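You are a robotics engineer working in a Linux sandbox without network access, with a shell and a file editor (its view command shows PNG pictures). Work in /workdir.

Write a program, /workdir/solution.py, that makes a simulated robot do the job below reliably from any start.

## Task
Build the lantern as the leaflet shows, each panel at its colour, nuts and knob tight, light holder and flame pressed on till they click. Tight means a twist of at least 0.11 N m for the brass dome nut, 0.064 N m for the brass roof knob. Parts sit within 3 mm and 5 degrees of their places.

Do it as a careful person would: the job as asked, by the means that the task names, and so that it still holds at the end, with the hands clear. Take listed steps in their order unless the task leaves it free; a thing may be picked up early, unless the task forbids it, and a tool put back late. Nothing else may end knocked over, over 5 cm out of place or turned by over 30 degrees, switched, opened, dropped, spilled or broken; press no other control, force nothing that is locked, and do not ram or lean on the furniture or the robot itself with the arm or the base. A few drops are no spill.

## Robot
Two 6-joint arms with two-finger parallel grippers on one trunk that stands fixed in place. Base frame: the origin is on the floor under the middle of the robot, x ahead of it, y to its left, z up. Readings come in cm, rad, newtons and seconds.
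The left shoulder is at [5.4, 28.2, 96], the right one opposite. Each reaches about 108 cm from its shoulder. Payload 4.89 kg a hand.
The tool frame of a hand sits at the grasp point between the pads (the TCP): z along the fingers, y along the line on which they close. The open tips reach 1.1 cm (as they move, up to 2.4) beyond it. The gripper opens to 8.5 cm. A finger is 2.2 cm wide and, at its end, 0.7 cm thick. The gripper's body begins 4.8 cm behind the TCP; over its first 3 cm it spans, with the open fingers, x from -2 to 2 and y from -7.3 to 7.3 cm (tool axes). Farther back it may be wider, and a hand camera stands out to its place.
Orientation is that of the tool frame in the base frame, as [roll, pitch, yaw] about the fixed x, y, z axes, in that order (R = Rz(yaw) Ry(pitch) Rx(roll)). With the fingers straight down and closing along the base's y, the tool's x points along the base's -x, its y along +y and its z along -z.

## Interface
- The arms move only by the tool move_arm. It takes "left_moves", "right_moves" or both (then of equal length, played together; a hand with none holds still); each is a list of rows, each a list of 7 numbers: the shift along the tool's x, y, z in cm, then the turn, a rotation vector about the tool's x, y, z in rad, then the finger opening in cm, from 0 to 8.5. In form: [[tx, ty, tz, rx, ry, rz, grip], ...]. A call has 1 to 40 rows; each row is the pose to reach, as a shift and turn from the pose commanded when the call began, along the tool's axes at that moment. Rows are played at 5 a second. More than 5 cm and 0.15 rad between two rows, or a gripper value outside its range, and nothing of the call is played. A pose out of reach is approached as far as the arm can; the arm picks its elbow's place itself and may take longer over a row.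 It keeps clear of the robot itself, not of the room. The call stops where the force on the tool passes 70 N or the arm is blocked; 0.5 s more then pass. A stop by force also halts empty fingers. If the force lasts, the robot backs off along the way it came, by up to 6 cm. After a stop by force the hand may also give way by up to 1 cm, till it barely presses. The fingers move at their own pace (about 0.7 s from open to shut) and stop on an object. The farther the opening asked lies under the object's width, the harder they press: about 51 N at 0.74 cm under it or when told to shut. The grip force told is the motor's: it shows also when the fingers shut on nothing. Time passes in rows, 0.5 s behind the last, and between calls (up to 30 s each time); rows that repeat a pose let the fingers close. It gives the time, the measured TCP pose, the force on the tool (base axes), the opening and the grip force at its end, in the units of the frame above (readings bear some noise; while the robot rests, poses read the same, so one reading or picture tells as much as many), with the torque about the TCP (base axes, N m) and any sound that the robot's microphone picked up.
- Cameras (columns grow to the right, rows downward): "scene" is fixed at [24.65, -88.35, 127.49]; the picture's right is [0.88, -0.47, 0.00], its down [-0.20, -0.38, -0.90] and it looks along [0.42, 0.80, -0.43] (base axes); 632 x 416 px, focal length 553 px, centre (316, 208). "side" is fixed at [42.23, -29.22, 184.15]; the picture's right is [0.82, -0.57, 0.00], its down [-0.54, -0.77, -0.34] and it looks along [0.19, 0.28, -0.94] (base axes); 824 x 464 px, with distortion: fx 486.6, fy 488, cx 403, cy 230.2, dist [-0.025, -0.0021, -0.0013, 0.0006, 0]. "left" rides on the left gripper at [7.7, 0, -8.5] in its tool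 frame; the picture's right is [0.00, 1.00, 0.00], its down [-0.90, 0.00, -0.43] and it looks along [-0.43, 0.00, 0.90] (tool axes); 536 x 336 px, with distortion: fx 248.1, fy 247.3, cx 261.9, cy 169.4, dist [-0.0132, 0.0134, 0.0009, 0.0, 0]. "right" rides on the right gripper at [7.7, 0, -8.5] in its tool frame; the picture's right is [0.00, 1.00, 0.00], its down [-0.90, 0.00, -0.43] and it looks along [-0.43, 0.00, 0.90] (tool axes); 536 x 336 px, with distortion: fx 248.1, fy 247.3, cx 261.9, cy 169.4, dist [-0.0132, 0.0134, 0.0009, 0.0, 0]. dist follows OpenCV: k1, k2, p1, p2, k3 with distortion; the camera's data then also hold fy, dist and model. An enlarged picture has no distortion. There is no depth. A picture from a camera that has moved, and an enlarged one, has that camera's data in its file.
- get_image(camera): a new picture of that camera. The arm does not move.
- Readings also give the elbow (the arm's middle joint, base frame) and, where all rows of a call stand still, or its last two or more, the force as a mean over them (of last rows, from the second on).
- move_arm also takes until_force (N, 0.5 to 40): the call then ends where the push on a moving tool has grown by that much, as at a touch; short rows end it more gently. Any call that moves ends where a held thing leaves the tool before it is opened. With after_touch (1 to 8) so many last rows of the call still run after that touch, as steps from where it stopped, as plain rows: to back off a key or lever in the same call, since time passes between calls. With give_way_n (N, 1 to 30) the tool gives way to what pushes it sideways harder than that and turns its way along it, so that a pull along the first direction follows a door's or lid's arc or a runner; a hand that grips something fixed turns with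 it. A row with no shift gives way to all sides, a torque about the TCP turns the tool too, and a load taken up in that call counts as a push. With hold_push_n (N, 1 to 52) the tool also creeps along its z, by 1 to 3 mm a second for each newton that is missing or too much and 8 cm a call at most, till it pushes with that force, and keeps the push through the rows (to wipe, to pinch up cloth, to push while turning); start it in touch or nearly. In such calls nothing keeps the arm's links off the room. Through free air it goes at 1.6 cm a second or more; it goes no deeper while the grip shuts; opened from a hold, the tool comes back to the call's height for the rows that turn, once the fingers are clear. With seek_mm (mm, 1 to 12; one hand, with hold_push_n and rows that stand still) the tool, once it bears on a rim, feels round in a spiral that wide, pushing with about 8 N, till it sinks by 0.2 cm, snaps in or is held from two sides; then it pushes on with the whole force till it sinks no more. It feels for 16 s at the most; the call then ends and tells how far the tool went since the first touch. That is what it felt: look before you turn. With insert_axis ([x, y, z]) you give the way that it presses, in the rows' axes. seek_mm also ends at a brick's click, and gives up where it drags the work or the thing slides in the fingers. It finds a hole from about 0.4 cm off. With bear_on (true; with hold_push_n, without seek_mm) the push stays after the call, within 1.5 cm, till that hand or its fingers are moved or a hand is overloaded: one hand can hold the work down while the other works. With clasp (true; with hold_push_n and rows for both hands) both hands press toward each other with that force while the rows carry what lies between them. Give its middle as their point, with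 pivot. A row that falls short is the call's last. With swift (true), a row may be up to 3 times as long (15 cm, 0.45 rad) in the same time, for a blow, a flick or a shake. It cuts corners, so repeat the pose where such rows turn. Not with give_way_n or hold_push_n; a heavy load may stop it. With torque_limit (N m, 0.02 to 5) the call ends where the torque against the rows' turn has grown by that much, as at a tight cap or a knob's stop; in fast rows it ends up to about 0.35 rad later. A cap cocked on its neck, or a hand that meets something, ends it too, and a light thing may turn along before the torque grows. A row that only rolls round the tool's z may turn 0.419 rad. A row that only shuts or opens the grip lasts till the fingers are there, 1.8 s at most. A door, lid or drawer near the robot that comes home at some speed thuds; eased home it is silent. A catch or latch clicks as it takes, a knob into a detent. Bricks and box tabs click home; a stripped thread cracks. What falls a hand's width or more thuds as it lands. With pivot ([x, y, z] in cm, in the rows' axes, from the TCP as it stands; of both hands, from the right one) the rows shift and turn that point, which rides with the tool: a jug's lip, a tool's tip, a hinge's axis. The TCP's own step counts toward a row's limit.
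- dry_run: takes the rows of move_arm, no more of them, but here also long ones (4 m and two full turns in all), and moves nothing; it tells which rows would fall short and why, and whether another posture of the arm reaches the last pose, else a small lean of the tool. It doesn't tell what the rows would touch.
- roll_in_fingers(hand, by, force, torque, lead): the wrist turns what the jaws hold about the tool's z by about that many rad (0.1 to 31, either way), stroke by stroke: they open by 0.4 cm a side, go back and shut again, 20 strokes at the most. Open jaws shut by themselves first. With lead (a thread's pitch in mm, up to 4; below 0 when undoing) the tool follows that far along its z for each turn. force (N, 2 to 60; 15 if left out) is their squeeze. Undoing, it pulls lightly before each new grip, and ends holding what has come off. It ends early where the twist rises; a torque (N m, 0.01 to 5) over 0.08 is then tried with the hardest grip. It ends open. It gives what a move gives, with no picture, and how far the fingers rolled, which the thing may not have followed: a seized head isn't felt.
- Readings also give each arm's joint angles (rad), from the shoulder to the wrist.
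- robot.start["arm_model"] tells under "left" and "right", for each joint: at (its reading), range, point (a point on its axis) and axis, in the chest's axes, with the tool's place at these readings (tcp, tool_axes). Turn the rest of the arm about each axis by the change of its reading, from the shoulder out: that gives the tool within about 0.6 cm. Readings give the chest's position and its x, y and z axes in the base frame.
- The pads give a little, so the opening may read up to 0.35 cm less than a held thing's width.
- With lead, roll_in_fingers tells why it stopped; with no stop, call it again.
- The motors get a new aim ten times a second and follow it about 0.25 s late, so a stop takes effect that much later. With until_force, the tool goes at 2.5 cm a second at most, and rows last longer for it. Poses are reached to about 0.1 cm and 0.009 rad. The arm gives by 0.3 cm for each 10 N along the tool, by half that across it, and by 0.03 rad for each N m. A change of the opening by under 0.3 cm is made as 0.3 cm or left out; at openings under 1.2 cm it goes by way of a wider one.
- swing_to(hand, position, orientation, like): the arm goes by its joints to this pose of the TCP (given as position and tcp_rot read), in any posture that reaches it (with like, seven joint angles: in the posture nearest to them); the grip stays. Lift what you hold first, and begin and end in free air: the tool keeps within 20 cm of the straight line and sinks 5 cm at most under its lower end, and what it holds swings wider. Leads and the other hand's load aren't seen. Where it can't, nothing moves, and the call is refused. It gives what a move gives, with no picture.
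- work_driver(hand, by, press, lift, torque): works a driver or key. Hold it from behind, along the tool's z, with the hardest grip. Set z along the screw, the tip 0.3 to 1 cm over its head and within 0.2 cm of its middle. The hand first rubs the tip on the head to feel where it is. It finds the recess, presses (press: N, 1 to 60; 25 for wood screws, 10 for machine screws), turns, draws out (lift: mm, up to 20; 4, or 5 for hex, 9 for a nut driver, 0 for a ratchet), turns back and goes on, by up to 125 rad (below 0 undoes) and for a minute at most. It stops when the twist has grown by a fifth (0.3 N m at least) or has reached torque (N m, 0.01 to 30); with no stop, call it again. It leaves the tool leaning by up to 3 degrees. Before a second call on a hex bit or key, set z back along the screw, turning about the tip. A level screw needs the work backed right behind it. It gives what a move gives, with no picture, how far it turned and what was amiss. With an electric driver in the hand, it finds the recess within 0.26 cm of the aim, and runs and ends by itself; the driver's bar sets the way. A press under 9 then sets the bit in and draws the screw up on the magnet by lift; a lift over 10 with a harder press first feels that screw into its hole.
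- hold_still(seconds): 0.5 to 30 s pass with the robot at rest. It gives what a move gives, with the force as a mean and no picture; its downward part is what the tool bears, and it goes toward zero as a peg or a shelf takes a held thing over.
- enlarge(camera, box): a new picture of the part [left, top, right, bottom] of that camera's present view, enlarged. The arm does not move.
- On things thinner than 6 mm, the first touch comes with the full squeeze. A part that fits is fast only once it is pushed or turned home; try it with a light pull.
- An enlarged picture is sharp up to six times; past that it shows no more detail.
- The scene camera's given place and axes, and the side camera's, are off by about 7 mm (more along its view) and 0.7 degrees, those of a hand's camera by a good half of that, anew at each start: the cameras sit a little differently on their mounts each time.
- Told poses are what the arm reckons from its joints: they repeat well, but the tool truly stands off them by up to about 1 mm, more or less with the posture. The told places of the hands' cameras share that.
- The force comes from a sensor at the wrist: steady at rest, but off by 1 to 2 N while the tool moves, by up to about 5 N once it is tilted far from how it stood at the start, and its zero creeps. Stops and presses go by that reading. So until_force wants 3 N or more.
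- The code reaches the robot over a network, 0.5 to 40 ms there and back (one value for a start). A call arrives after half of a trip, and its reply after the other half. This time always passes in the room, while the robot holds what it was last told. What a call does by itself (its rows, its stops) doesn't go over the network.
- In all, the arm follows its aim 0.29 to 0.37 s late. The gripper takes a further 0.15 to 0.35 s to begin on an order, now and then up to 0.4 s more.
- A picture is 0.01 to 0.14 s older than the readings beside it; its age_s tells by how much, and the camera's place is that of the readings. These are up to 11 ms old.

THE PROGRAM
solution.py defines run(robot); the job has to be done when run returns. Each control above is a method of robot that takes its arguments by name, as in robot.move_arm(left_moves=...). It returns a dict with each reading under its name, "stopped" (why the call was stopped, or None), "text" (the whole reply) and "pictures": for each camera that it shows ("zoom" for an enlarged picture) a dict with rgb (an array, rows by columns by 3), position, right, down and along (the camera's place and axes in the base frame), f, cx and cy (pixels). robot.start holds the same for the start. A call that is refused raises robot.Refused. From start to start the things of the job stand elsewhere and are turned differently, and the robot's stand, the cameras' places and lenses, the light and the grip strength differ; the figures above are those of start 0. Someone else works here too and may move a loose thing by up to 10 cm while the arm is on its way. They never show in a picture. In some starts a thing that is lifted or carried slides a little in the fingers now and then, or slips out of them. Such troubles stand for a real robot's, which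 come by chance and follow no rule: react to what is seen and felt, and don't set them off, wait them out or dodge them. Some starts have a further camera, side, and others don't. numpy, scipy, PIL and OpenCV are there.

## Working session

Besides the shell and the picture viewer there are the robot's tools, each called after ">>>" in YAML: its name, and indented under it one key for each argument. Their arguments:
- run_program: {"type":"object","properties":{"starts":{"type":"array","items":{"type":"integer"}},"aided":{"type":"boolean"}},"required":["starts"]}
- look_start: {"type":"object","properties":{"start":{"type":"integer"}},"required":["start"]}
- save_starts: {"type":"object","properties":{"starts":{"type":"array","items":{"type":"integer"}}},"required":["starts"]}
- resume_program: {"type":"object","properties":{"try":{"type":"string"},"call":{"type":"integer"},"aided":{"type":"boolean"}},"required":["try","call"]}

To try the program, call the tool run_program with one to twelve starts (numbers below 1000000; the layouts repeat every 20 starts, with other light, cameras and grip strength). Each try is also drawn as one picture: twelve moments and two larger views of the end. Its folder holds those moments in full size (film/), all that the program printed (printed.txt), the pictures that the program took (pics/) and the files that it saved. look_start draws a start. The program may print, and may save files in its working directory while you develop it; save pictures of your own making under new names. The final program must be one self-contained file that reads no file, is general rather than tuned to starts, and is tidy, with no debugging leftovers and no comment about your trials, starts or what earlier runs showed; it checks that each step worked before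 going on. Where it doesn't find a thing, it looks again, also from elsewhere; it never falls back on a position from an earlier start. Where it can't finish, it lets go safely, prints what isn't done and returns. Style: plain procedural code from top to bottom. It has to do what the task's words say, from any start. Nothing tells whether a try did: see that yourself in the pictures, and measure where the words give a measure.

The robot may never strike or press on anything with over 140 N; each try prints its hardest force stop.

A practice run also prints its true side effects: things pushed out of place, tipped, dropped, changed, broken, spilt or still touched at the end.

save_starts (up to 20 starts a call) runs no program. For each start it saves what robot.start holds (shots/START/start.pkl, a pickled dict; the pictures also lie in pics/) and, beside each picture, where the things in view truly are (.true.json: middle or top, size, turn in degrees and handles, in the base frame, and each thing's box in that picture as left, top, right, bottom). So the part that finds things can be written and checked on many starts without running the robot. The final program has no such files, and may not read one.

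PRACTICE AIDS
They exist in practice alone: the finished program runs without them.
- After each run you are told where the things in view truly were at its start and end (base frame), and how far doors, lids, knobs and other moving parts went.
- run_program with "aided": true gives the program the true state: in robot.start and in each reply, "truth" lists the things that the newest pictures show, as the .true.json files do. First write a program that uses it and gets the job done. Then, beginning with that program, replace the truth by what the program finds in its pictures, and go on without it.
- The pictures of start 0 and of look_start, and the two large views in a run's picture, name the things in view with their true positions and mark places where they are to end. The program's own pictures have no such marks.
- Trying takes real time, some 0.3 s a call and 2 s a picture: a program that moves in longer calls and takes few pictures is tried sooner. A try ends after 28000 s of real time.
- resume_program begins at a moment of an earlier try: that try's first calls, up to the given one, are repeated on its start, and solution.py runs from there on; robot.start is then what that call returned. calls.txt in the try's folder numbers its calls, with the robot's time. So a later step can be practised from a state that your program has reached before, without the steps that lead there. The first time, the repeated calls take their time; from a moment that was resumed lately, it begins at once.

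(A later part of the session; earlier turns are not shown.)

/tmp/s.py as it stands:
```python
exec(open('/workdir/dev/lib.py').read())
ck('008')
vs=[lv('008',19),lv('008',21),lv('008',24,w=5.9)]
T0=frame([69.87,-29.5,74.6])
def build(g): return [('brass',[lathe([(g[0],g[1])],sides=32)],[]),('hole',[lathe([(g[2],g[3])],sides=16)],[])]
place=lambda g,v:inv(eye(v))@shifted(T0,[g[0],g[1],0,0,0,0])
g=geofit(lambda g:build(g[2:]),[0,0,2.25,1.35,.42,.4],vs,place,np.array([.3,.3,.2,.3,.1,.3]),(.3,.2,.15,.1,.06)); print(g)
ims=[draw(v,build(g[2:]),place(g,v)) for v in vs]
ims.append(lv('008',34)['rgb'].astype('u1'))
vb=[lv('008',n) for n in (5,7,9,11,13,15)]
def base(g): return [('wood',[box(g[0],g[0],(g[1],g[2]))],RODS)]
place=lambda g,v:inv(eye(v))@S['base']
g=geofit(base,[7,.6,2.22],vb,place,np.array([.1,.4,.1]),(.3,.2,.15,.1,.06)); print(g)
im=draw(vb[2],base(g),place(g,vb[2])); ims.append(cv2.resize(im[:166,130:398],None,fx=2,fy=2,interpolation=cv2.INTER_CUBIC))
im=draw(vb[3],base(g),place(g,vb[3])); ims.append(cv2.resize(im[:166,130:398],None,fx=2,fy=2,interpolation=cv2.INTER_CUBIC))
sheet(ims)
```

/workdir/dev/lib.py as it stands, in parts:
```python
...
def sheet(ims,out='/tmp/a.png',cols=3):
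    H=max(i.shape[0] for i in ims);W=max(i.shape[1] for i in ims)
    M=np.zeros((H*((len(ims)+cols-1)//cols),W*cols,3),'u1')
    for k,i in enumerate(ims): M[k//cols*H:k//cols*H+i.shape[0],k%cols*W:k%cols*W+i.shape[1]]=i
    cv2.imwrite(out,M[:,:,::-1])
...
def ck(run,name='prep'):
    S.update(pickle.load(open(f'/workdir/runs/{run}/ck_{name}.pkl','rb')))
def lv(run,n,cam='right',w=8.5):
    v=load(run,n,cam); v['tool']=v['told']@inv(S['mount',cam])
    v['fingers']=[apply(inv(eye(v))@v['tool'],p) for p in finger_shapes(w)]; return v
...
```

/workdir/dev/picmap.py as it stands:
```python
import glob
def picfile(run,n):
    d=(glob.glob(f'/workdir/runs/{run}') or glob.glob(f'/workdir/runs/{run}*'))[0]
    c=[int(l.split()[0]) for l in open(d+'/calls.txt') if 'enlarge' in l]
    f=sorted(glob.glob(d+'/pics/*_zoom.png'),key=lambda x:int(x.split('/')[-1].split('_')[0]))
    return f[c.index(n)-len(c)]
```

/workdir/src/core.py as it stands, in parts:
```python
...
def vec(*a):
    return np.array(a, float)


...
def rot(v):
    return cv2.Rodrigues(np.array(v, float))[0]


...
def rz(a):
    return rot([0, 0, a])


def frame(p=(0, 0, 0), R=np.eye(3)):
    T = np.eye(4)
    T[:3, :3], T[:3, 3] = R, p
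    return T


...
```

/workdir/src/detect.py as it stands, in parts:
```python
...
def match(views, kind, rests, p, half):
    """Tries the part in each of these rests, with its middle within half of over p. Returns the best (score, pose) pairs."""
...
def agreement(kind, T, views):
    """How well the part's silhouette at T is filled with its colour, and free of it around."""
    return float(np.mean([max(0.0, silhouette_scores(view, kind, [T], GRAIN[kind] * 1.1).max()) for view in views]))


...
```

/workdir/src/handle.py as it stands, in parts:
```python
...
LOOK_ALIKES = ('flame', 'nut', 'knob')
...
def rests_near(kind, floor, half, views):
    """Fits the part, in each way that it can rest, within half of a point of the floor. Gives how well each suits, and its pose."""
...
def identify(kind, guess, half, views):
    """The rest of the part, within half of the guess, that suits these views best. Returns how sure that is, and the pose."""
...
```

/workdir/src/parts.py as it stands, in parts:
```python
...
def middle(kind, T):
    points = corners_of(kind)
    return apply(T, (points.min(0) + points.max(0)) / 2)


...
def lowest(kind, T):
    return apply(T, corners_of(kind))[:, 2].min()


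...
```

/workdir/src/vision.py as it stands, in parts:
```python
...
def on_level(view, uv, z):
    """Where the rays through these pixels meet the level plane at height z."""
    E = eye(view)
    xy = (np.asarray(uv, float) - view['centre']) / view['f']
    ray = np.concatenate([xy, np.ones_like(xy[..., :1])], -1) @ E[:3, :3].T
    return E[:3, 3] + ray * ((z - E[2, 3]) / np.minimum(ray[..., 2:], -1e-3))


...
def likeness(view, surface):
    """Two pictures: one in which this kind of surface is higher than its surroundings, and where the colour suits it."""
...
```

```bash
cd /workdir && cat dev/wrap.py | head -120; echo ------; cat dev/m3.py; echo -----; cat dev/m4.py; echo ----; cat dev/lib.py
```

```text
# ==== dev instrumentation
import pickle, traceback, time, re, base64, zlib
import sys
LAST=[]; LOG=[]; CALLS=[0]; KEEP=[]
np.set_printoptions(suppress=True,linewidth=220,precision=2)
def L(*a): LOG.append('%4d %6.1f '%(CALLS[0],S.get('now',{}).get('time',0))+' '.join(str(x) for x in a))
class TimeUp(BaseException): pass
CAP=[4200,1e9]
class StepUp(BaseException): pass
class Spy:
    def __init__(s,r): s.r=r; s.start=r.start; s.Refused=r.Refused; s.truth={}
    def __getattr__(s,n):
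        f=getattr(s.r,n)
        def g(**k):
            if S['now']['time']>CAP[0]: raise TimeUp()
            if S['now']['time']>CAP[1]: CAP[1]=1e9; raise StepUp('step time')
            CALLS[0]+=1; rep=f(**k)
            if 'truth' in rep: s.last=rep['truth']
            if n not in('enlarge',):
                opt={a:b for a,b in k.items() if not a.endswith('_moves')}
                h='left' if 'left_moves' in k or k.get('hand')=='left' else 'right'
                if 'time' in rep: S['now']=rep
                extra=[l for l in rep['text'].split('\n') if not re.match(r'(left|right)(_| joints allow)|time|chest|camera|picture',l) and l.strip()]
                if opt or extra or rep.get('stopped'):
                    L('  ',n[:4],h[0],opt,np.array(rep.get(h+'_position',0)),'F',np.array(rep.get(h+'_force',0)).round(1),'w',rep.get(h+'_gripper_width'),'|',re.sub(r' \(\w+ hand\): the force on the tool changed.*?tool got',' TOUCH',' '.join(extra))[:400])
            return rep
        return g
def _overlay(view,model,T):
    im=np.ascontiguousarray(view['rgb'].clip(0,255).astype('u1'))
    hands=[apply(inv(T),c) for c in view.get('fingers',[])]
    for name,pieces,covers in model:
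        P,N=outline(view,pieces,covers+hands,T,7)
        for u in to_pixels(view,apply(T,P)): cv2.circle(im,(int(round(u[0]*16)),int(round(u[1]*16))),12,(0,255,255),-1,cv2.LINE_AA,4)
    return im
_fit=fit; NF=[0]
def fit(model,place,spread,views,*a,**k):
    x,share=_fit(model,place,spread,views,*a,**k); NF[0]+=1
    kind=next((n for n,m in MODELS.items() if m[0][1] is model[0][1]),'x')
    LAST[:]=['#%d %s n%d sh %.2f'%(NF[0],kind,len(views),share)]
    if sys._getframe(1).f_code.co_name=='refit': return x,share
    if sys._getframe(1).f_code.co_name not in('measure',): L('  fit',LAST[0],np.round(x,2).tolist())
    cv2.imwrite('f%03d_%s.jpg'%(NF[0],kind),np.hstack([_overlay(v,model,place(x,v))[:330] for v in views[-3:]])[:,:,::-1])
    return x,share
def _pose(T): return '%s yaw %.1f tilt %.1f'%(T[:3,3],np.degrees(bearing(T[:3,0])),np.degrees(np.arccos(np.clip(T[2,2],-1,1))))
def _near(kind,T):
    l=[t for t in getattr(S['robot'],'last',[]) if isinstance(t,dict) and {'light':'tea light'}.get(kind,kind) in t['name']] if 'last' in S['robot'].__dict__ else []
    if not l: return ''
    m=middle(kind,T); t=min(l,key=lambda t:norm(vec(*t['centre'])-m))
    return 'TRUE %s z%s y%s t%s'%(t['centre'][:2],t['foot_top_z'][0],t['yaw'],t.get('tilt',''))
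_measure=measure
def measure(kind,*a,**k):
    share,T=_measure(kind,*a,**k); L('  meas',LAST[0],_pose(T),_near(kind,T)); return share,T
_agree=agreement
def agreement(*a):
    r=_agree(*a); LOG[-1]+=' ag %.2f'%r; return r
_detect=detect
def detect(view,kind,*a,**k):
    r=_detect(view,kind,*a,**k)
    if r and sys._getframe(2).f_code.co_name!='survey': L('  detect',kind,'z%.1f'%a[1][2],' '.join('%.2f(%.0f,%.0f)%s'%(s,*middle(kind,T)[:2],'t%d'%np.degrees(np.arccos(np.clip(T[2,2],-1,1))) if T[2,2]<.99 else '') for s,T in r[:5]))
    return r
def _traced(n):
    f=globals()[n]
    def g(*a,**k):
        L(n,*[x for x in a if isinstance(x,(str,int))])
        try: r=f(*a,**k)
        except Trouble as e: L('!!',n,e); raise
        if isinstance(r,np.ndarray) and r.shape==(4,4): L('  ->',n,_pose(r))
        elif isinstance(r,(bool,np.bool_,float)): L('  ->',n,round(float(r),2))
        return r
    globals()[n]=g
for _n in list(globals()):
    if _n.startswith('put_') or _n in('calibrate','take','set_down','square_posts','press','free_place','find_lantern','hand_over','draw_near','hover','enter','seat','screw_on','locate','is_there','seems_unmoved','back_off','get_bearings','straddle','bring','nudge','drag'): _traced(_n)
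_check=check_hold
def check_hold(hand,*a):
    kind,H=S['held',hand]; n=NF[0]; keep={}
    global look
    l0=look
    def l1(*a,**k): keep['v']=l0(*a,**k); return keep['v']
    look=l1
    try: return _check(hand,*a)
    except Trouble as e: L('!! check_hold',e); raise
    finally:
        look=l0
        if S['held',hand] and 'v' in keep:
            N=S['held',hand][1]; v=keep['v']; T=inv(eye(v))@v['tool']@N
            sh=_fit(MODELS[kind],lambda x,view:T,[1e-4],[v],(.05,))[1]
            L('  hold #%d'%NF[0],hand[0],kind,'fits',NF[0]-n,'sh %.2f'%sh,'d',apply(N@inv(H),(0,0,1.2))-(0,0,1.2),'rot',rotvec((N@inv(H))[:3,:3]))
            cv2.imwrite('f%03d_hold.jpg'%NF[0],_overlay(v,MODELS[kind],T)[:,:,::-1])
_choose=choose_grip
def choose_grip(kind,*a):
    r=_choose(kind,*a)
    if r is None: L('  grip none'); return r
    G=r[2]; L('  grip',r[0],G[:3,3],'z',G[:3,2],'x',G[:3,0],'w',r[3],r[4]); return r
_meeting=meeting
def meeting(*a):
    r=_meeting(*a); G=r[0]@r[1]; L('  meeting',G[:3,3],'takes',G[:3,2],'gives',(r[0]@inv(S['held',a[0]][1]))[:3,2],'tips',apply(r[1],(0,0,2.36)),'views',len(r[2])); return r
_examine=examine
def examine(kind,*a):
    r=_examine(kind,*a); L('  examined',kind,'q %.2f'%r[0],_pose(r[1])); return r
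_strip=by_strip
def by_strip(c,T,views):
    r=_strip(c,T,views); L('  strip',sys._getframe(1).f_code.co_name,'kept' if r is T else 'FLIPPED','up %.2f'%r[2,2]); return r
_play=play; RES=[]
def play(hand,poses,**o):
    a=S['aim',hand]; r=_play(hand,poses,**o); n=tcp(hand)
    RES.append('%4d %s n%-2d move %s err mm %s rot mrad %s F %s w %.2f %.0fN %s'%(CALLS[0],hand[0],len(poses),poses[-1][:3,3]-a[:3,3],10*(n[:3,3]-poses[-1][:3,3]),(1000*rotvec(n[:3,:3]@poses[-1][:3,:3].T)).round(),force(hand).round(1),opening(hand),S['now'][hand+'_gripper_force'],o or ''))
    return r
import random
INJECT={'p':{},'due':{},'rnd':random.Random(0),'n':{}}
_close=close_on
def close_on(hand,kind,*a):
    _close(hand,kind,*a); r=INJECT['rnd']; k='panel' if kind in SIDES else kind
    INJECT['due'][hand]=None
    if r.random()<INJECT['p'].get(k,0) and S['attempt']==0:
        INJECT['due'][hand]=r.uniform(.8,3.) if r.random()<.3 else r.uniform(3,75); L('  will drop',kind,'after %.0f'%INJECT['due'][hand])
_move=Spy.__getattr__
def _getattr(s,n):
    g=_move(s,n)
------

NAMES='prep holder near light flame post0 post1 post2 post3 blue yellow pink green square frame nut0 nut1 nut2 nut3 roof knob'.split()
def job(first,last='knob',skip=(),most=900):
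    for name,(_,step,*a) in list(zip(NAMES,JOB))[NAMES.index(first):NAMES.index(last)+1]:
        if name in skip: continue
        CAP[1]=S['now']['time']+most
        try: persist(globals()[step.__name__],*a)
        except (Trouble,StepUp) as e:
            print('GAVE UP',name,e); L('GAVE UP',name,e); CAP[1]=S['now']['time']+300
            if name in('prep','post0','post1','post2','post3','frame'): break
            if name=='holder': skip=(*skip,'near','light','flame')
            if name=='light': skip=(*skip,'flame')
            if name=='roof': skip=(*skip,'knob')
            try: persist(stand_clear)
            except (Trouble,StepUp): break
        checkpoint(name)
    CAP[1]=1e9
    persist(stand_clear)
def main(robot):
    begin(robot)
    INJECT['rnd'].seed(int(np.asarray(robot.start['pictures']['scene']['rgb'],float).sum()))
    INJECT['p']={'panel':.4,'frame':.6,'nut':.45,'roof':.6,'knob':.7}; CAP[0]=5200
    job('prep','knob',skip=('light','flame'),most=650)
-----

NAMES='prep holder near light flame post0 post1 post2 post3 blue yellow pink green square frame nut0 nut1 nut2 nut3 roof knob'.split()
def job(first,last='knob',skip=(),most=900):
    for name,(_,step,*a) in list(zip(NAMES,JOB))[NAMES.index(first):NAMES.index(last)+1]:
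        if name in skip: continue
        CAP[1]=S['now']['time']+most
        try: persist(globals()[step.__name__],*a)
        except (Trouble,StepUp) as e:
            print('GAVE UP',name,e); L('GAVE UP',name,e); CAP[1]=S['now']['time']+300
            if name in('prep','post0','post1','post2','post3','frame'): break
            if name=='holder': skip=(*skip,'near','light','flame')
            if name=='light': skip=(*skip,'flame')
            if name=='roof': skip=(*skip,'knob')
            try: persist(stand_clear)
            except (Trouble,StepUp): break
        checkpoint(name)
    CAP[1]=1e9
    persist(stand_clear)
def main(robot):
    begin(robot)
    INJECT['rnd'].seed(int(np.asarray(robot.start['pictures']['scene']['rgb'],float).sum()))
    CAP[0]=6000
    job('prep','knob',most=1300)
----
import json,glob,os,pickle,sys
from scipy.optimize import least_squares
for _f in os.environ.get('PARTS','core motion vision parts detect').split():
    exec(open(f'/workdir/src/{_f}.py').read())
np.set_printoptions(suppress=True,linewidth=180,precision=3)
for c in ('left','right','scene','side'): S['fix',c]=np.eye(4); S['grey',c]=np.float32([4.9,-.04,.01])
exec(open('/workdir/dev/picmap.py').read())
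def load(run,n,cam):
    f=picfile(run,n) if run>'006' else glob.glob(f'/workdir/runs/{run}*/pics/{n:03d}_*.png')[0]
    p=json.load(open(f[:-4]+'.json')); p['rgb']=cv2.imread(f)[:,:,::-1].copy()
    return as_view(cam,p)
def draw(view,model,T,up=1):
    im=np.ascontiguousarray(cv2.resize(view['rgb'],None,fx=up,fy=up,interpolation=cv2.INTER_CUBIC).clip(0,255).astype('u1'))
    hands=[apply(inv(T),c) for c in view.get('fingers',[])]
    for name,pieces,covers in model:
        P,N=outline(view,pieces,covers+hands,T)
        for u in (to_pixels(view,apply(T,P))+.5)*up-.5:
            cv2.circle(im,(int(round(u[0]*16)),int(round(u[1]*16))),10,(0,255,255),-1,cv2.LINE_AA,4)
    return im
def sheet(ims,out='/tmp/a.png',cols=3):
    H=max(i.shape[0] for i in ims);W=max(i.shape[1] for i in ims)
    M=np.zeros((H*((len(ims)+cols-1)//cols),W*cols,3),'u1')
    for k,i in enumerate(ims): M[k//cols*H:k//cols*H+i.shape[0],k%cols*W:k%cols*W+i.shape[1]]=i
    cv2.imwrite(out,M[:,:,::-1])
def geofit(build,g0,views,place,gs,reaches=(.25,.15,.1,.06,.05)):
    """joint fit of geometry and pose: build(g)->model, place(g,view)->T"""
    g=np.array(g0,float); g0=g.copy()
    for reach in reaches:
        obs=[]
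        for v in views:
            T=place(g,v)
            for k,(name,pieces,covers) in enumerate(build(g)):
                P,N=outline(v,pieces,covers,T)
                if len(P)<3: continue
                q=apply(T,P);uv=to_pixels(v,q);sc=v['f']/np.median(q[:,2])
                o,s=edge_offsets(v,name,uv,N,max(3,reach*sc)); m=s>0.04
                obs.append((v,k,(uv+N*o[:,None])[m],sc))
        def res(g):
            M=build(g); out=[]
            for v,k,e,sc in obs:
                T=place(g,v); d=[]
                for p in M[k][1]:
                    uv=to_pixels(v,apply(T,p)); pg=uv[hull(uv)]; ed=np.roll(pg,-1,0)-pg
                    n=np.c_[ed[:,1],-ed[:,0]]/(np.linalg.norm(ed,axis=1)[:,None]+1e-9)
                    d.append((e@n.T-(pg*n).sum(1)).max(1))
                out.append(np.min(d,0)/sc/0.02)
            return np.concatenate(out+[(g-g0)/gs])
        r=least_squares(res,g,loss='cauchy',f_scale=max(.5,reach/.1),diff_step=None,max_nfev=15); g=r.x
    print('inl',np.mean(np.abs(r.fun)<1.25).round(2),'med',(np.median(np.abs(r.fun))*.2).round(3),'mm')
    return g
def views(run,s):
    V=pickle.load(open(glob.glob(f'/workdir/runs/{run}_start{s}/views.pkl')[0],'rb'))
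    for k,l in V.items():
        if k!='truth':
            for v in l: v['rgb']=v['rgb'].astype('f4')
    if 'survey' in V: S['grey','right']=table_grey(V['survey']); S['grey','left']=table_grey(V['lsurvey'])
    return V
def true(V,n,k=None):
    l=[frame([*t['centre'][:2],t['foot_top_z'][0]],rz(np.radians(t['yaw']+90))) for t in V['truth'] if n in t['name']]
    return l if k is None else l[k]
def ck(run,name='prep'):
    S.update(pickle.load(open(f'/workdir/runs/{run}/ck_{name}.pkl','rb')))
def lv(run,n,cam='right',w=8.5):
    v=load(run,n,cam); v['tool']=v['told']@inv(S['mount',cam])
    v['fingers']=[apply(inv(eye(v))@v['tool'],p) for p in finger_shapes(w)]; return v
def crop(im,c,r,out=400):
    return cv2.warpAffine(im,np.array([[out/2/r,0,out/2-c[0]*out/2/r],[0,out/2/r,out/2-c[1]*out/2/r]]),(out,out),flags=cv2.INTER_CUBIC)
```

```bash
cd /workdir && sed -n 120,200p dev/wrap.py; echo -----; cat dev/x5.py; echo ----; cat dev/ed.py
```

```text
    g=_move(s,n)
    if n!='move_arm': return g
    def m(**k):
        h='left' if 'left_moves' in k else 'right'; rows=k[h+'_moves']; due=INJECT['due'].get(h)
        if due is None or not S['held',h] or rows[-1][6]>opening(h)+.2: return g(**k)
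        way=np.cumsum(np.linalg.norm(np.diff(np.r_[np.zeros((1,3)),np.array(rows)[:,:3]],axis=0),axis=1))
        if way[-1]<due or S['width',h]>7 or sys._getframe(2).f_code.co_name=='x':
            INJECT['due'][h]=max(.1,due-way[-1]); return g(**k)
        i=int(np.argmax(way>=due)); INJECT['due'][h]=None
        rep=g(**{**k,h+'_moves':rows[:i+1]})
        if rep['stopped']: return rep
        g(**{h+'_moves':[[0.]*6+[float(min(8.5,opening(h)+1.0))]]*5}); rep=dict(g(**{h+'_moves':[[0.]*6+[rows[-1][6]]]*3}))
        L('  !! INJECTED drop of',S['held',h][0],'at',np.array(rep[h+'_position'])); rep['stopped']='(%s hand): the held thing left the tool'%h; return rep
    return m
Spy.__getattr__=_getattr
def checkpoint(name):
    L('CHECKPOINT',name)
    pickle.dump({k:v for k,v in S.items() if k not in('robot','now')}|{'calls':CALLS[0]},open('ck_%s.pkl'%name,'wb'))
def restore(robot,blob):
    S.clear(); S.update(pickle.loads(zlib.decompress(base64.b64decode(blob)))); CALLS[0]=S.pop('calls'); S['robot']=robot; S['now']=robot.start
def run(robot):
    t0=time.time()
    try: main(Spy(robot))
    except TimeUp: L('!! TIME UP'); print('TIME UP')
    except Exception as e:
        L(traceback.format_exc()); print('FAILED',traceback.format_exc()[-200:])
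    print('calls',CALLS[0],'cpu %.0f'%time.process_time(),'real %.0f'%(time.time()-t0))
    open('res.txt','w').write('\n'.join(RES)+'\n')
    open('log.txt','w').write('\n'.join(LOG)+'\n')
-----

class Done(Exception): pass
PAR={}
_edge=edge_grips
def edge_grips(kind,T):
    g=_edge(kind,T); out=[]
    for n,(c,G) in enumerate(g):
        side,al=(1,-1)[n//6],(0,-3,3)[n//2%3]
        if abs(al)==PAR['along']:
            toward=-np.sign(G[2,1])*0+np.sign(G[2,1])*G[:3,1]
            out.append((c-2*toward[:2]@unit((PAR['home']-middle(kind,T))[:2]+1e-6),G))
    return out
def rubbing(T, G):
    side = np.sign(G[2, 1])
    across, tilt = level(bearing(side * G[:3, 1])), np.arcsin(abs(G[2, 1]))
    tip = frame(apply(G, (0, -4.25 * side, tip_reach(8.5))))
    along = apply(inv(T), tip[:3, 3])[2]
    near, far = sorted((apply(T, (0, y, along)) - tip[:3, 3] for y in (PANEL_WIDTH / 2, -PANEL_WIDTH / 2)), key=across.dot)
    way, turn = PAR['way'] + max(0.0, near[2]) * np.tan(tilt), tilt - np.arcsin(np.clip(far[2] - 0.3, 0, 5) / 8.5)+PAR['over']
    return [shifted(tip, np.r_[(way + PAR['run'] * t) * across, turn * np.clip(1.6 * t - 0.5, 0, 1) * np.cross(UP, across)]) @ inv(tip) @ G
            for t in np.linspace(0, 1, 26)]
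def straddle(hand, kind, T):
    poses = rubbing(T, S['aim', hand]); z0=tcp(hand)[2,3]
    go(hand, poses[0], step=0.2)
    play(hand, poses[:1] * 8 + poses, hold_push_n=PAR['push'] + force(hand)[2])
    G=tcp(hand); tips=[apply(G,(0,s*4.3,tip_reach(8.5)))[2] for s in (-np.sign(poses[0][2,1]),np.sign(poses[0][2,1]))]
    txt='TRIAL push %d along %d run %.1f over %.2f %s w %.2f tips %.2f %.2f F %s'%(PAR['push'],PAR['along'],PAR['run'],PAR['over'],hand[0],opening(hand),*tips,force(hand).round(1))
    try: close_on(hand,kind,T,G,PANEL_WIDTH); ok='OK w %.2f'%opening(hand)
    except Trouble: ok='FAIL'
    S['held',hand]=None; L(txt,ok)
    set_fingers(hand,8.5)
    A=S['aim',hand]; side=np.sign(poses[0][2,1]); across=level(bearing(side*A[:3,1])); tip=frame(apply(A,(0,-4.25*side,tip_reach(8.5))))
    try:
        play(hand,[shifted(tip,np.r_[0.4*t*across,-0.2*t*np.cross(UP,across)])@inv(tip)@A for t in np.linspace(0,1,12)],hold_push_n=14)
        go(hand,frame(1.5*UP-0.6*across)@S['aim',hand])
    except Trouble: pass
    raise Done()
def main(robot):
    begin(robot); r=random.Random(int(np.asarray(robot.start['pictures']['scene']['rgb'],float).sum())); CAP[0]=900
    persist(get_bearings); checkpoint('prep')
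    home=vec(*(S['leaflet']-(27,-3,0))[:2],TABLE); PAR.update(home=home,along=0,way=1.0,run=1.3,over=0,push=6)
    h='left'; tilt=0.11
    for push in (5,10,15,22):
        G=frame(home,rot([tilt,0,0]))@tips_at((0,4.25,0),0,0,8.5)
        travel(h,raised(G,1.5),grip=8.5); lower(h,2.0,3.0,0.2); A=S['aim',h]; out=[]
        for d in (0,0.25,0.25,0.5):
            A=S['aim',h]; play(h,[frame((0,d*t,0))@A for t in np.linspace(0,1,8)],hold_push_n=push+0.); out.append('%.2f F%s z%.2f'%(opening(h),force(h)[1:].round(1),tcp(h)[2,3]))
        L('RUB',push,' | '.join(out)); go(h,raised(S['aim',h],2))
    def lay():
        if not carrier(): take('blue',*locate('blue'),[])
        hand=carrier(); H=S['held',hand][1]
        P=min((frame(home+(0,-6*s,1.0),rz(s*QUARTER)@rot([0,0.45,0])@rz(b)) for s in(1,-1) for b in (0,np.pi)),key=lambda P:abs(posture(hand,P@inv(H))[2])+9*(not reachable(hand,P@inv(H))))
        travel(hand,P@inv(H)); lower(hand,2.0,3.0,0.2); part_with(hand); set_fingers(hand,6.0); go(hand,S['aim',hand]@frame((0,0,-7)))
    persist(lay); last=S['last']
    for n in range(12):
        PAR.update(push=r.choice((6,11,16,22)),along=r.choice((0,0,3)),over=r.choice((0,0.02)),**r.choice((dict(way=1.0,run=1.3),dict(way=0.7,run=0.8))))
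        S.update(last=last,failed=[],attempt=1)
        try:
            for hand in OTHER: go(hand,above(hand,S['aim',hand]))
            T,V=locate('blue'); last=T; take('blue',T,V,[])
            L('TRIAL other grip'); persist(lay); last=S['last']
        except Done: pass
        except Trouble as e: L('TRIAL trouble',e)
----
def sub(f,a,b,n=1):
    p='/workdir/'+(f if '/' in f else 'src/%s.py'%f); s=open(p).read()
    assert s.count(a)>=1,('missing',f,a[:70])
    assert n==0 or s.count(a)==n,('count',s.count(a),a[:70])
    open(p,'w').write(s.replace(a,b))
def redo(f,start,end,b):
    p='/workdir/'+(f if '/' in f else 'src/%s.py'%f); s=open(p).read()
    i=s.index(start); j=s.index(end,i+1) if end else len(s)
    open(p,'w').write(s[:i]+b+s[j:])
```

>>> save_starts:
  starts: [0]

```text
shots/0: start.pkl, pics/000_scene.true.json, pics/000_right.true.json, pics/000_left.true.json, pics/000_side.true.json
```

```bash
cd /workdir && cat lastex.py dev/picmap.py; grep -h "examined \(flame\|nut\|knob\)" runs/025_start*/log.txt | wc -l; grep -n "examined flame" runs/025_start66/log.txt | head -20; ls /tmp/t*.py
```

```text
"""lastex.py RUN_startK:call ... : the pictures of the last examine before that call -> /tmp/a.png"""
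import sys,re,cv2,numpy as np,os
exec(open('/workdir/dev/picmap.py').read())
T=[]
for a in sys.argv[1:]:
    run,c=a.split(':'); c=int(c)
    ex=[int(l.split()[0]) for l in open(f'/workdir/runs/{run}/log.txt') if ' examined ' in l and int(l.split()[0])<=c][-1]
    cs=[int(l.split()[0]) for l in open(f'/workdir/runs/{run}/calls.txt') if 'enlarge' in l and int(l.split()[0])<=ex][-int(os.environ.get('N',1)):]
    for n in cs:
        t=cv2.resize(cv2.imread(picfile(run,n)),(430,270)); cv2.putText(t,f'{run[4:]} {n}',(3,16),0,.55,(0,255,255),2); T.append(t)
C=min(3,len(T)); T+=[T[0]*0]*(-len(T)%C)
cv2.imwrite('/tmp/a.png',np.vstack([np.hstack(T[i:i+C]) for i in range(0,len(T),C)]))
import glob
def picfile(run,n):
    d=(glob.glob(f'/workdir/runs/{run}') or glob.glob(f'/workdir/runs/{run}*'))[0]
    c=[int(l.split()[0]) for l in open(d+'/calls.txt') if 'enlarge' in l]
    f=sorted(glob.glob(d+'/pics/*_zoom.png'),key=lambda x:int(x.split('/')[-1].split('_')[0]))
    return f[c.index(n)-len(c)]
330
109: 153  267.9   examined flame q 1.60 [ 75.05 -40.86  75.35] yaw -156.8 tilt 89.3
124: 178  304.2   examined flame q 0.00 [ 75.05 -40.86  74.94] yaw -156.8 tilt 89.3
132: 184  312.9   examined flame q 1.68 [ 77.8  -46.26  75.14] yaw -85.9 tilt 83.3
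163: 223  382.4   examined flame q 0.00 [ 68.1  -38.52  74.84] yaw 1.7 tilt 0.0
164: 227  389.4   examined flame q 0.00 [ 73.38 -33.22  80.03] yaw 154.8 tilt 75.0
169: 243  416.4   examined flame q 0.00 [87.27 36.35 75.07] yaw 22.5 tilt 95.7
170: 247  423.2   examined flame q 0.00 [83.56 29.12 75.07] yaw -157.5 tilt 95.7
174: 259  443.8   examined flame q 0.00 [86.3  32.08 75.07] yaw -45.0 tilt 95.7
175: 263  450.6   examined flame q 0.00 [86.44 29.31 75.07] yaw 67.5 tilt 95.7
176: 267  457.5   examined flame q 0.00 [83.84 26.44 75.07] yaw -67.5 tilt 95.7
181: 275  469.9   examined flame q 0.00 [84.91 32.41 75.07] yaw -45.0 tilt 95.7
183: 281  479.4   examined flame q 0.00 [83.58 30.26 75.07] yaw 90.0 tilt 95.7
184: 285  486.4   examined flame q 0.00 [88.46 27.57 74.3 ] yaw 0.0 tilt 0.0
192: 292  500.7   examined flame q 0.00 [ 65.89 -32.82  74.76] yaw 3.2 tilt 0.0
200: 298  510.0   examined flame q 0.00 [ 68.09 -38.51  74.85] yaw 1.0 tilt 0.0
202: 308  531.3   examined flame q 0.00 [ 73.38 -33.22  80.03] yaw 154.8 tilt 75.0
205: 323  557.4   examined flame q 0.00 [85.42 35.54 75.07] yaw -157.5 tilt 95.7
206: 327  564.2   examined flame q 0.00 [85.27 29.44 75.07] yaw -0.0 tilt 95.7
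207: 331  571.1   examined flame q 0.00 [86.45 30.95 75.07] yaw 45.0 tilt 95.7
211: 341  589.8   examined flame q 0.00 [86.44 32.43 75.07] yaw -22.5 tilt 95.7
/tmp/t.py
/tmp/t1.py
/tmp/t2.py
/tmp/t3.py
/tmp/t4.py
/tmp/t5.py
/tmp/t6.py
/tmp/t7.py
/tmp/t8.py
```

```bash
cd /workdir && cat > dev/idtest.py <<'EOF'
import os,re,sys,time
os.environ['PARTS']='core motion vision parts detect handle steps'
exec(open('/workdir/dev/lib.py').read())
def cases(run,pat):
    lines=open(f'/workdir/runs/{run}/log.txt').read().split('\n')
    enl=[(int(l.split()[0]),'left' if 'left' in l else 'right') for l in open(f'/workdir/runs/{run}/calls.txt') if 'enlarge' in l]
    for l in lines:
        m=re.match(r'\s*(\d+)\s+\S+\s+examined (%s) q (\S+) \[(.*)\] yaw (\S+) tilt (\S+)'%pat,l)
        if m:
            c=int(m[1]); cs=[e for e in enl if e[0]<=c][-2:]
            yield c,m[2],float(m[3]),np.array(m[4].split(),float),float(m[5]),float(m[6]),cs
def centre_of(V,z):
    return np.mean([on_level(v,vec(*v['rgb'].shape[1::-1])/2,z) for v in V],0)
if __name__=='__main__':
  for run in sys.argv[2:]:
    ck(run)
    for c,kind,q,p,yaw,tilt,cs in cases(run,sys.argv[1]):
        V=[lv(run,n,cam) for n,cam in cs]
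        g=frame(p,rz(np.radians(yaw))@rot([0,np.radians(tilt),0]))
        if q==0 or True:
            z=lowest(kind,g); 
            m=centre_of(V,z+.8); g=frame((middle(kind,g)*0+m-middle(kind,g))*(1,1,0))@g if q==0 else g
        t=time.time(); q2,T=identify(kind,g,2.2,V)
        print(run[4:],c,kind,'old %.2f t%3.0f'%(q,tilt),'new %.2f t%3.0f'%(q2,np.degrees(np.arccos(T[2,2].clip(-1,1)))),middle(kind,T).round(1),'%.1fs'%(time.time()-t),'<<<' if (q>.9)!=(q2>.9) else '',flush=True)
EOF
grep -m2 enlarge runs/025_start66/calls.txt; timeout 550 python3 dev/idtest.py flame 025_start66 025_start60 025_start68 2>&1 | tail -50
```

```text
3 5.0 s enlarge
5 23.9 s enlarge
start68 354 flame old 0.00 t  0 new 0.00 t  0 [82.6 35.5 75.6] 0.2s 
start68 358 flame old 0.00 t 96 new 0.00 t 96 [83.3 36.  74.9] 0.2s 
start68 372 flame old 0.00 t 96 new 0.00 t 96 [82.8 38.6 74.9] 0.3s 
start68 376 flame old 0.00 t 96 new 0.00 t 96 [82.3 33.4 74.9] 0.2s 
start68 380 flame old 0.00 t 96 new 0.00 t 96 [84.1 37.8 74.9] 0.1s 
start68 386 flame old 0.00 t 96 new 0.00 t 96 [83.2 35.  74.9] 0.2s 
start68 390 flame old 0.00 t 96 new 0.00 t 96 [83.6 40.3 74.9] 0.1s 
start68 397 flame old 0.00 t  0 new 0.00 t  0 [ 67.5 -17.4  76. ] 0.4s 
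start68 406 flame old 0.00 t 96 new 0.00 t 96 [80.6 37.9 74.9] 0.3s 
start68 410 flame old 0.53 t 96 new 0.00 t 96 [79.9 35.4 76.1] 0.3s 
start68 414 flame old 0.00 t 96 new 0.00 t 96 [80.6 36.1 74.9] 0.2s 
start68 420 flame old 0.00 t  0 new 0.00 t  0 [81.5 34.7 75.6] 0.3s 
start68 424 flame old 0.00 t 96 new 0.00 t 96 [85.2 31.5 74.9] 0.1s 
start68 428 flame old 0.00 t 96 new 0.00 t 96 [85.3 36.3 74.9] 0.1s 
start68 437 flame old 0.00 t  0 new 0.00 t  0 [ 67.9 -19.   75.9] 0.2s 
start68 441 flame old 0.00 t  0 new 0.00 t  0 [ 67.2 -26.1  75.9] 0.2s 
start68 461 flame old 0.00 t  0 new 0.00 t  0 [ 88.1 -62.4  75.6] 0.0s 
start68 473 flame old 0.00 t  0 new 0.00 t  0 [ 88.1 -62.4  77.6] 0.0s 
start68 492 flame old 0.00 t 96 new 0.00 t 96 [84.6 42.1 74.9] 0.0s 
start68 496 flame old 0.00 t  0 new 0.00 t  0 [82.5 35.4 75.6] 0.2s 
start68 508 flame old 0.00 t 96 new 0.00 t 96 [83.7 38.7 74.9] 0.2s 
start68 512 flame old 0.00 t 96 new 0.00 t 96 [82.4 33.4 74.9] 0.2s 
start68 516 flame old 0.00 t  0 new 0.00 t  0 [84.5 37.1 75.6] 0.1s 
start68 522 flame old 0.00 t 96 new 0.00 t 96 [83.2 34.9 74.9] 0.2s 
start68 528 flame old 0.00 t 96 new 0.00 t 96 [80.5 37.8 74.9] 0.3s 
start68 532 flame old 0.00 t 96 new 0.00 t 96 [80.5 35.9 74.9] 0.2s 
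start68 536 flame old 0.00 t 96 new 0.00 t 96 [80.4 32.2 74.9] 0.3s 
start68 542 flame old 0.00 t  0 new 0.00 t  0 [81.3 34.7 75.6] 0.3s 
start68 546 flame old 0.00 t  0 new 0.00 t  0 [86.2 33.9 75.6] 0.1s 
start68 550 flame old 0.00 t 96 new 0.00 t 96 [85.2 31.5 74.9] 0.1s 
start68 559 flame old 0.00 t  0 new 0.00 t  0 [ 67.9 -18.9  75.9] 0.2s 
start68 564 flame old 0.00 t  0 new 0.00 t  0 [ 88.1 -62.5  75.6] 0.0s 
start68 576 flame old 0.00 t  0 new 0.00 t  0 [ 88.1 -62.4  77.6] 0.0s 
start68 596 flame old 0.00 t 96 new 0.00 t 96 [84.6 42.3 74.9] 0.0s 
start68 600 flame old 0.00 t 96 new 0.00 t 96 [82.7 35.6 74.9] 0.2s 
start68 604 flame old 0.00 t 96 new 0.00 t 96 [83.9 36.5 74.9] 0.2s 
start68 618 flame old 0.00 t 96 new 0.00 t 96 [83.4 38.8 74.9] 0.2s 
start68 622 flame old 0.00 t 96 new 0.00 t 96 [82.4 33.5 74.9] 0.2s 
start68 626 flame old 0.00 t 96 new 0.00 t 96 [83.8 34.3 74.9] 0.2s 
start68 632 flame old 0.00 t 96 new 0.00 t 96 [83.5 40.3 74.9] 0.2s 
start68 638 flame old 0.00 t  0 new 0.00 t  0 [ 67.5 -17.4  76. ] 0.4s 
start68 644 flame old 0.00 t 96 new 0.00 t 96 [81.8 37.4 74.9] 0.2s 
start68 650 flame old 0.00 t 96 new 0.00 t 96 [80.6 37.9 74.9] 0.3s 
start68 654 flame old 0.00 t 96 new 0.00 t 96 [80.6 36.6 74.9] 0.2s 
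start68 658 flame old 0.00 t 97 new 0.00 t 97 [80.3 32.  76. ] 0.2s 
start68 664 flame old 0.00 t  0 new 0.00 t  0 [81.4 34.8 75.6] 0.2s 
start68 668 flame old 0.00 t 96 new 0.00 t 96 [85.2 31.6 74.9] 0.1s 
start68 672 flame old 0.00 t 96 new 0.00 t 96 [85.3 36.5 74.9] 0.1s 
start68 681 flame old 0.00 t  0 new 0.00 t  0 [ 67.9 -18.9  76. ] 0.2s 
start68 685 flame old 0.00 t  0 new 0.00 t  0 [ 67.2 -26.1  75.9] 0.2s 
```

```bash
cd /workdir && sed -i "s/        print(run\[4:\],c,kind/        if max(q,q2)>.5: print(run[4:],c,kind/; s/V=\[lv(run,n,cam) for n,cam in cs\]/V=[lv(run,n,'right' if p[1]<12 else 'left') for n,cam in cs]/" dev/idtest.py && timeout 570 python3 dev/idtest.py flame $(cd runs; ls -d 025_start*) > /tmp/id1.txt 2>&1; cat /tmp/id1.txt | cut -c1-80
```

```text
start60 139 flame old 1.61 t 95 new 1.60 t 94 [ 73.7 -44.   75.4] 0.4s 
start60 167 flame old 1.38 t  0 new 1.38 t  0 [ 66.5 -58.1  75.4] 0.3s 
start60 196 flame old 1.38 t  0 new 1.40 t  0 [ 60.9 -55.3  75.5] 0.3s 
start61 210 flame old 1.58 t 92 new 1.57 t 92 [ 75.6 -47.6  75.3] 0.4s 
start61 237 flame old 1.25 t  0 new 1.24 t  0 [ 70.7 -62.7  75.4] 0.3s 
start62 145 flame old 1.61 t 89 new 1.61 t 89 [ 60.8 -48.5  75.4] 0.4s 
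start62 171 flame old 1.39 t  0 new 1.40 t  0 [ 70.5 -62.6  75.5] 0.3s 
start63 156 flame old 1.70 t 88 new 1.69 t 88 [ 57.1 -57.7  75.1] 0.3s 
start63 183 flame old 1.37 t  0 new 1.40 t  0 [ 62.8 -68.8  75.1] 0.3s 
start63 239 flame old 1.46 t  0 new 1.45 t  0 [ 62.1 -74.8  75.1] 0.3s 
start64 145 flame old 1.64 t 84 new 1.63 t 84 [ 65.1 -52.4  75.3] 0.4s 
start64 174 flame old 1.37 t  0 new 1.37 t  0 [ 70.1 -62.9  75.5] 0.3s 
start65 145 flame old 1.59 t 88 new 1.60 t 88 [ 75.5 -56.4  75.3] 0.4s 
start65 178 flame old 1.41 t 89 new 1.41 t 89 [ 81.  -64.9  74.7] 0.3s 
start65 203 flame old 1.41 t  0 new 1.40 t  0 [ 80.1 -65.9  75.4] 0.3s 
start66 153 flame old 1.60 t 89 new 1.59 t 89 [ 74.8 -42.1  75.4] 0.4s 
start66 184 flame old 1.68 t 83 new 1.66 t 87 [ 78.4 -47.4  75.3] 0.4s 
start66 298 flame old 0.00 t  0 new 0.97 t  0 [ 69.1 -36.8  76.1] 0.3s <<<
start67 136 flame old 1.36 t 94 new 0.00 t 94 [ 79.6 -59.6  74.9] 0.3s <<<
start67 162 flame old 1.29 t  0 new 1.29 t  0 [ 78.3 -61.9  75.4] 0.3s 
start68 146 flame old 1.59 t 89 new 1.61 t 89 [ 79.8 -37.4  75.1] 0.4s 
start68 175 flame old 1.51 t 97 new 1.50 t 97 [ 79.8 -53.4  74.6] 0.4s 
start68 410 flame old 0.53 t 96 new 0.00 t 96 [79.9 35.4 76.1] 0.3s 
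start69 172 flame old 1.42 t 88 new 1.43 t 88 [ 85.2 -47.3  74.8] 0.3s 
start69 198 flame old 1.56 t111 new 1.57 t111 [ 87.7 -53.5  74.6] 0.3s 
start69 222 flame old 1.54 t 96 new 1.53 t 95 [ 84.8 -53.4  74.9] 0.4s 
start69 253 flame old 1.30 t  0 new 1.31 t  0 [ 68.4 -33.3  76.1] 0.3s 
start70 134 flame old 1.49 t 88 new 1.52 t 88 [ 59.2 -38.3  75.5] 0.4s 
start70 164 flame old 1.64 t 90 new 1.64 t 90 [ 67.4 -34.4  75.5] 0.4s 
start70 190 flame old 1.50 t  0 new 1.49 t  0 [ 63.6 -22.4  76.1] 0.3s 
start71 151 flame old 1.73 t 90 new 1.73 t 90 [ 56.5 -44.7  75.3] 0.4s 
start71 180 flame old 1.77 t 89 new 1.77 t 89 [ 56.8 -44.8  75.3] 0.4s 
start71 208 flame old 1.70 t 90 new 1.70 t 90 [ 57.5 -44.2  75.3] 0.4s 
start71 238 flame old 1.39 t  0 new 1.37 t  0 [ 62.1 -52.1  75.4] 0.3s 
```

```bash
cd /workdir && cat > /tmp/t9.py <<'EOF'
import sys; sys.argv=['x']
__name__='t'
exec(open('/workdir/dev/idtest.py').read())
ims=[]
for run,call,p in (('025_start67',136,(79.6,-59.6,74.3)),('025_start66',223,(69.17,-36.77,74.76)),('025_start66',298,(69.17,-36.77,74.76))):
    ck(run)
    for c,kind,q,_,yaw,tilt,cs in cases(run,'flame'):
        if c==call:
            V=[lv(run,n,'right') for n,cam in cs]; ims+=[v['rgb'].astype('u1') for v in V]+[(255*np.dstack([likeness(V[0],'orange')[0],likeness(V[0],'brass')[0],0*likeness(V[0],'orange')[0]])).astype('u1')]
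            for k in LOOK_ALIKES:
                print(run,call,k,[('%.2f ag%.2f'%(q,agreement(k,T,V)),middle(k,T).round(1).tolist(),round(T[2,2],1)) for q,T in rests_near(k,vec(*p),2.2 if k=='flame' else 1.2,V)])
sheet(ims)
EOF
python3 /tmp/t9.py
```

```text
025_start67 136 flame [('0.87 ag0.56', [81.5, -59.8, 75.5], np.float64(1.0)), ('0.81 ag0.55', [81.7, -59.8, 74.9], np.float64(-0.0))]
025_start67 136 nut []
025_start67 136 knob []
025_start66 223 flame []
025_start66 223 nut [('1.38 ag0.82', [68.1, -38.5, 75.7], np.float64(1.0)), ('1.10 ag0.77', [68.1, -38.5, 75.7], np.float64(0.1))]
025_start66 223 knob [('0.00 ag0.43', [68.6, -37.9, 75.0], np.float64(-0.3))]
025_start66 298 flame [('1.01 ag0.29', [69.2, -36.8, 76.1], np.float64(1.0))]
025_start66 298 nut [('1.39 ag0.81', [68.1, -38.5, 75.8], np.float64(1.0)), ('1.09 ag0.75', [68.1, -38.5, 75.8], np.float64(0.0))]
025_start66 298 knob [('0.00 ag0.46', [68.3, -37.8, 75.7], np.float64(0.1))]
```

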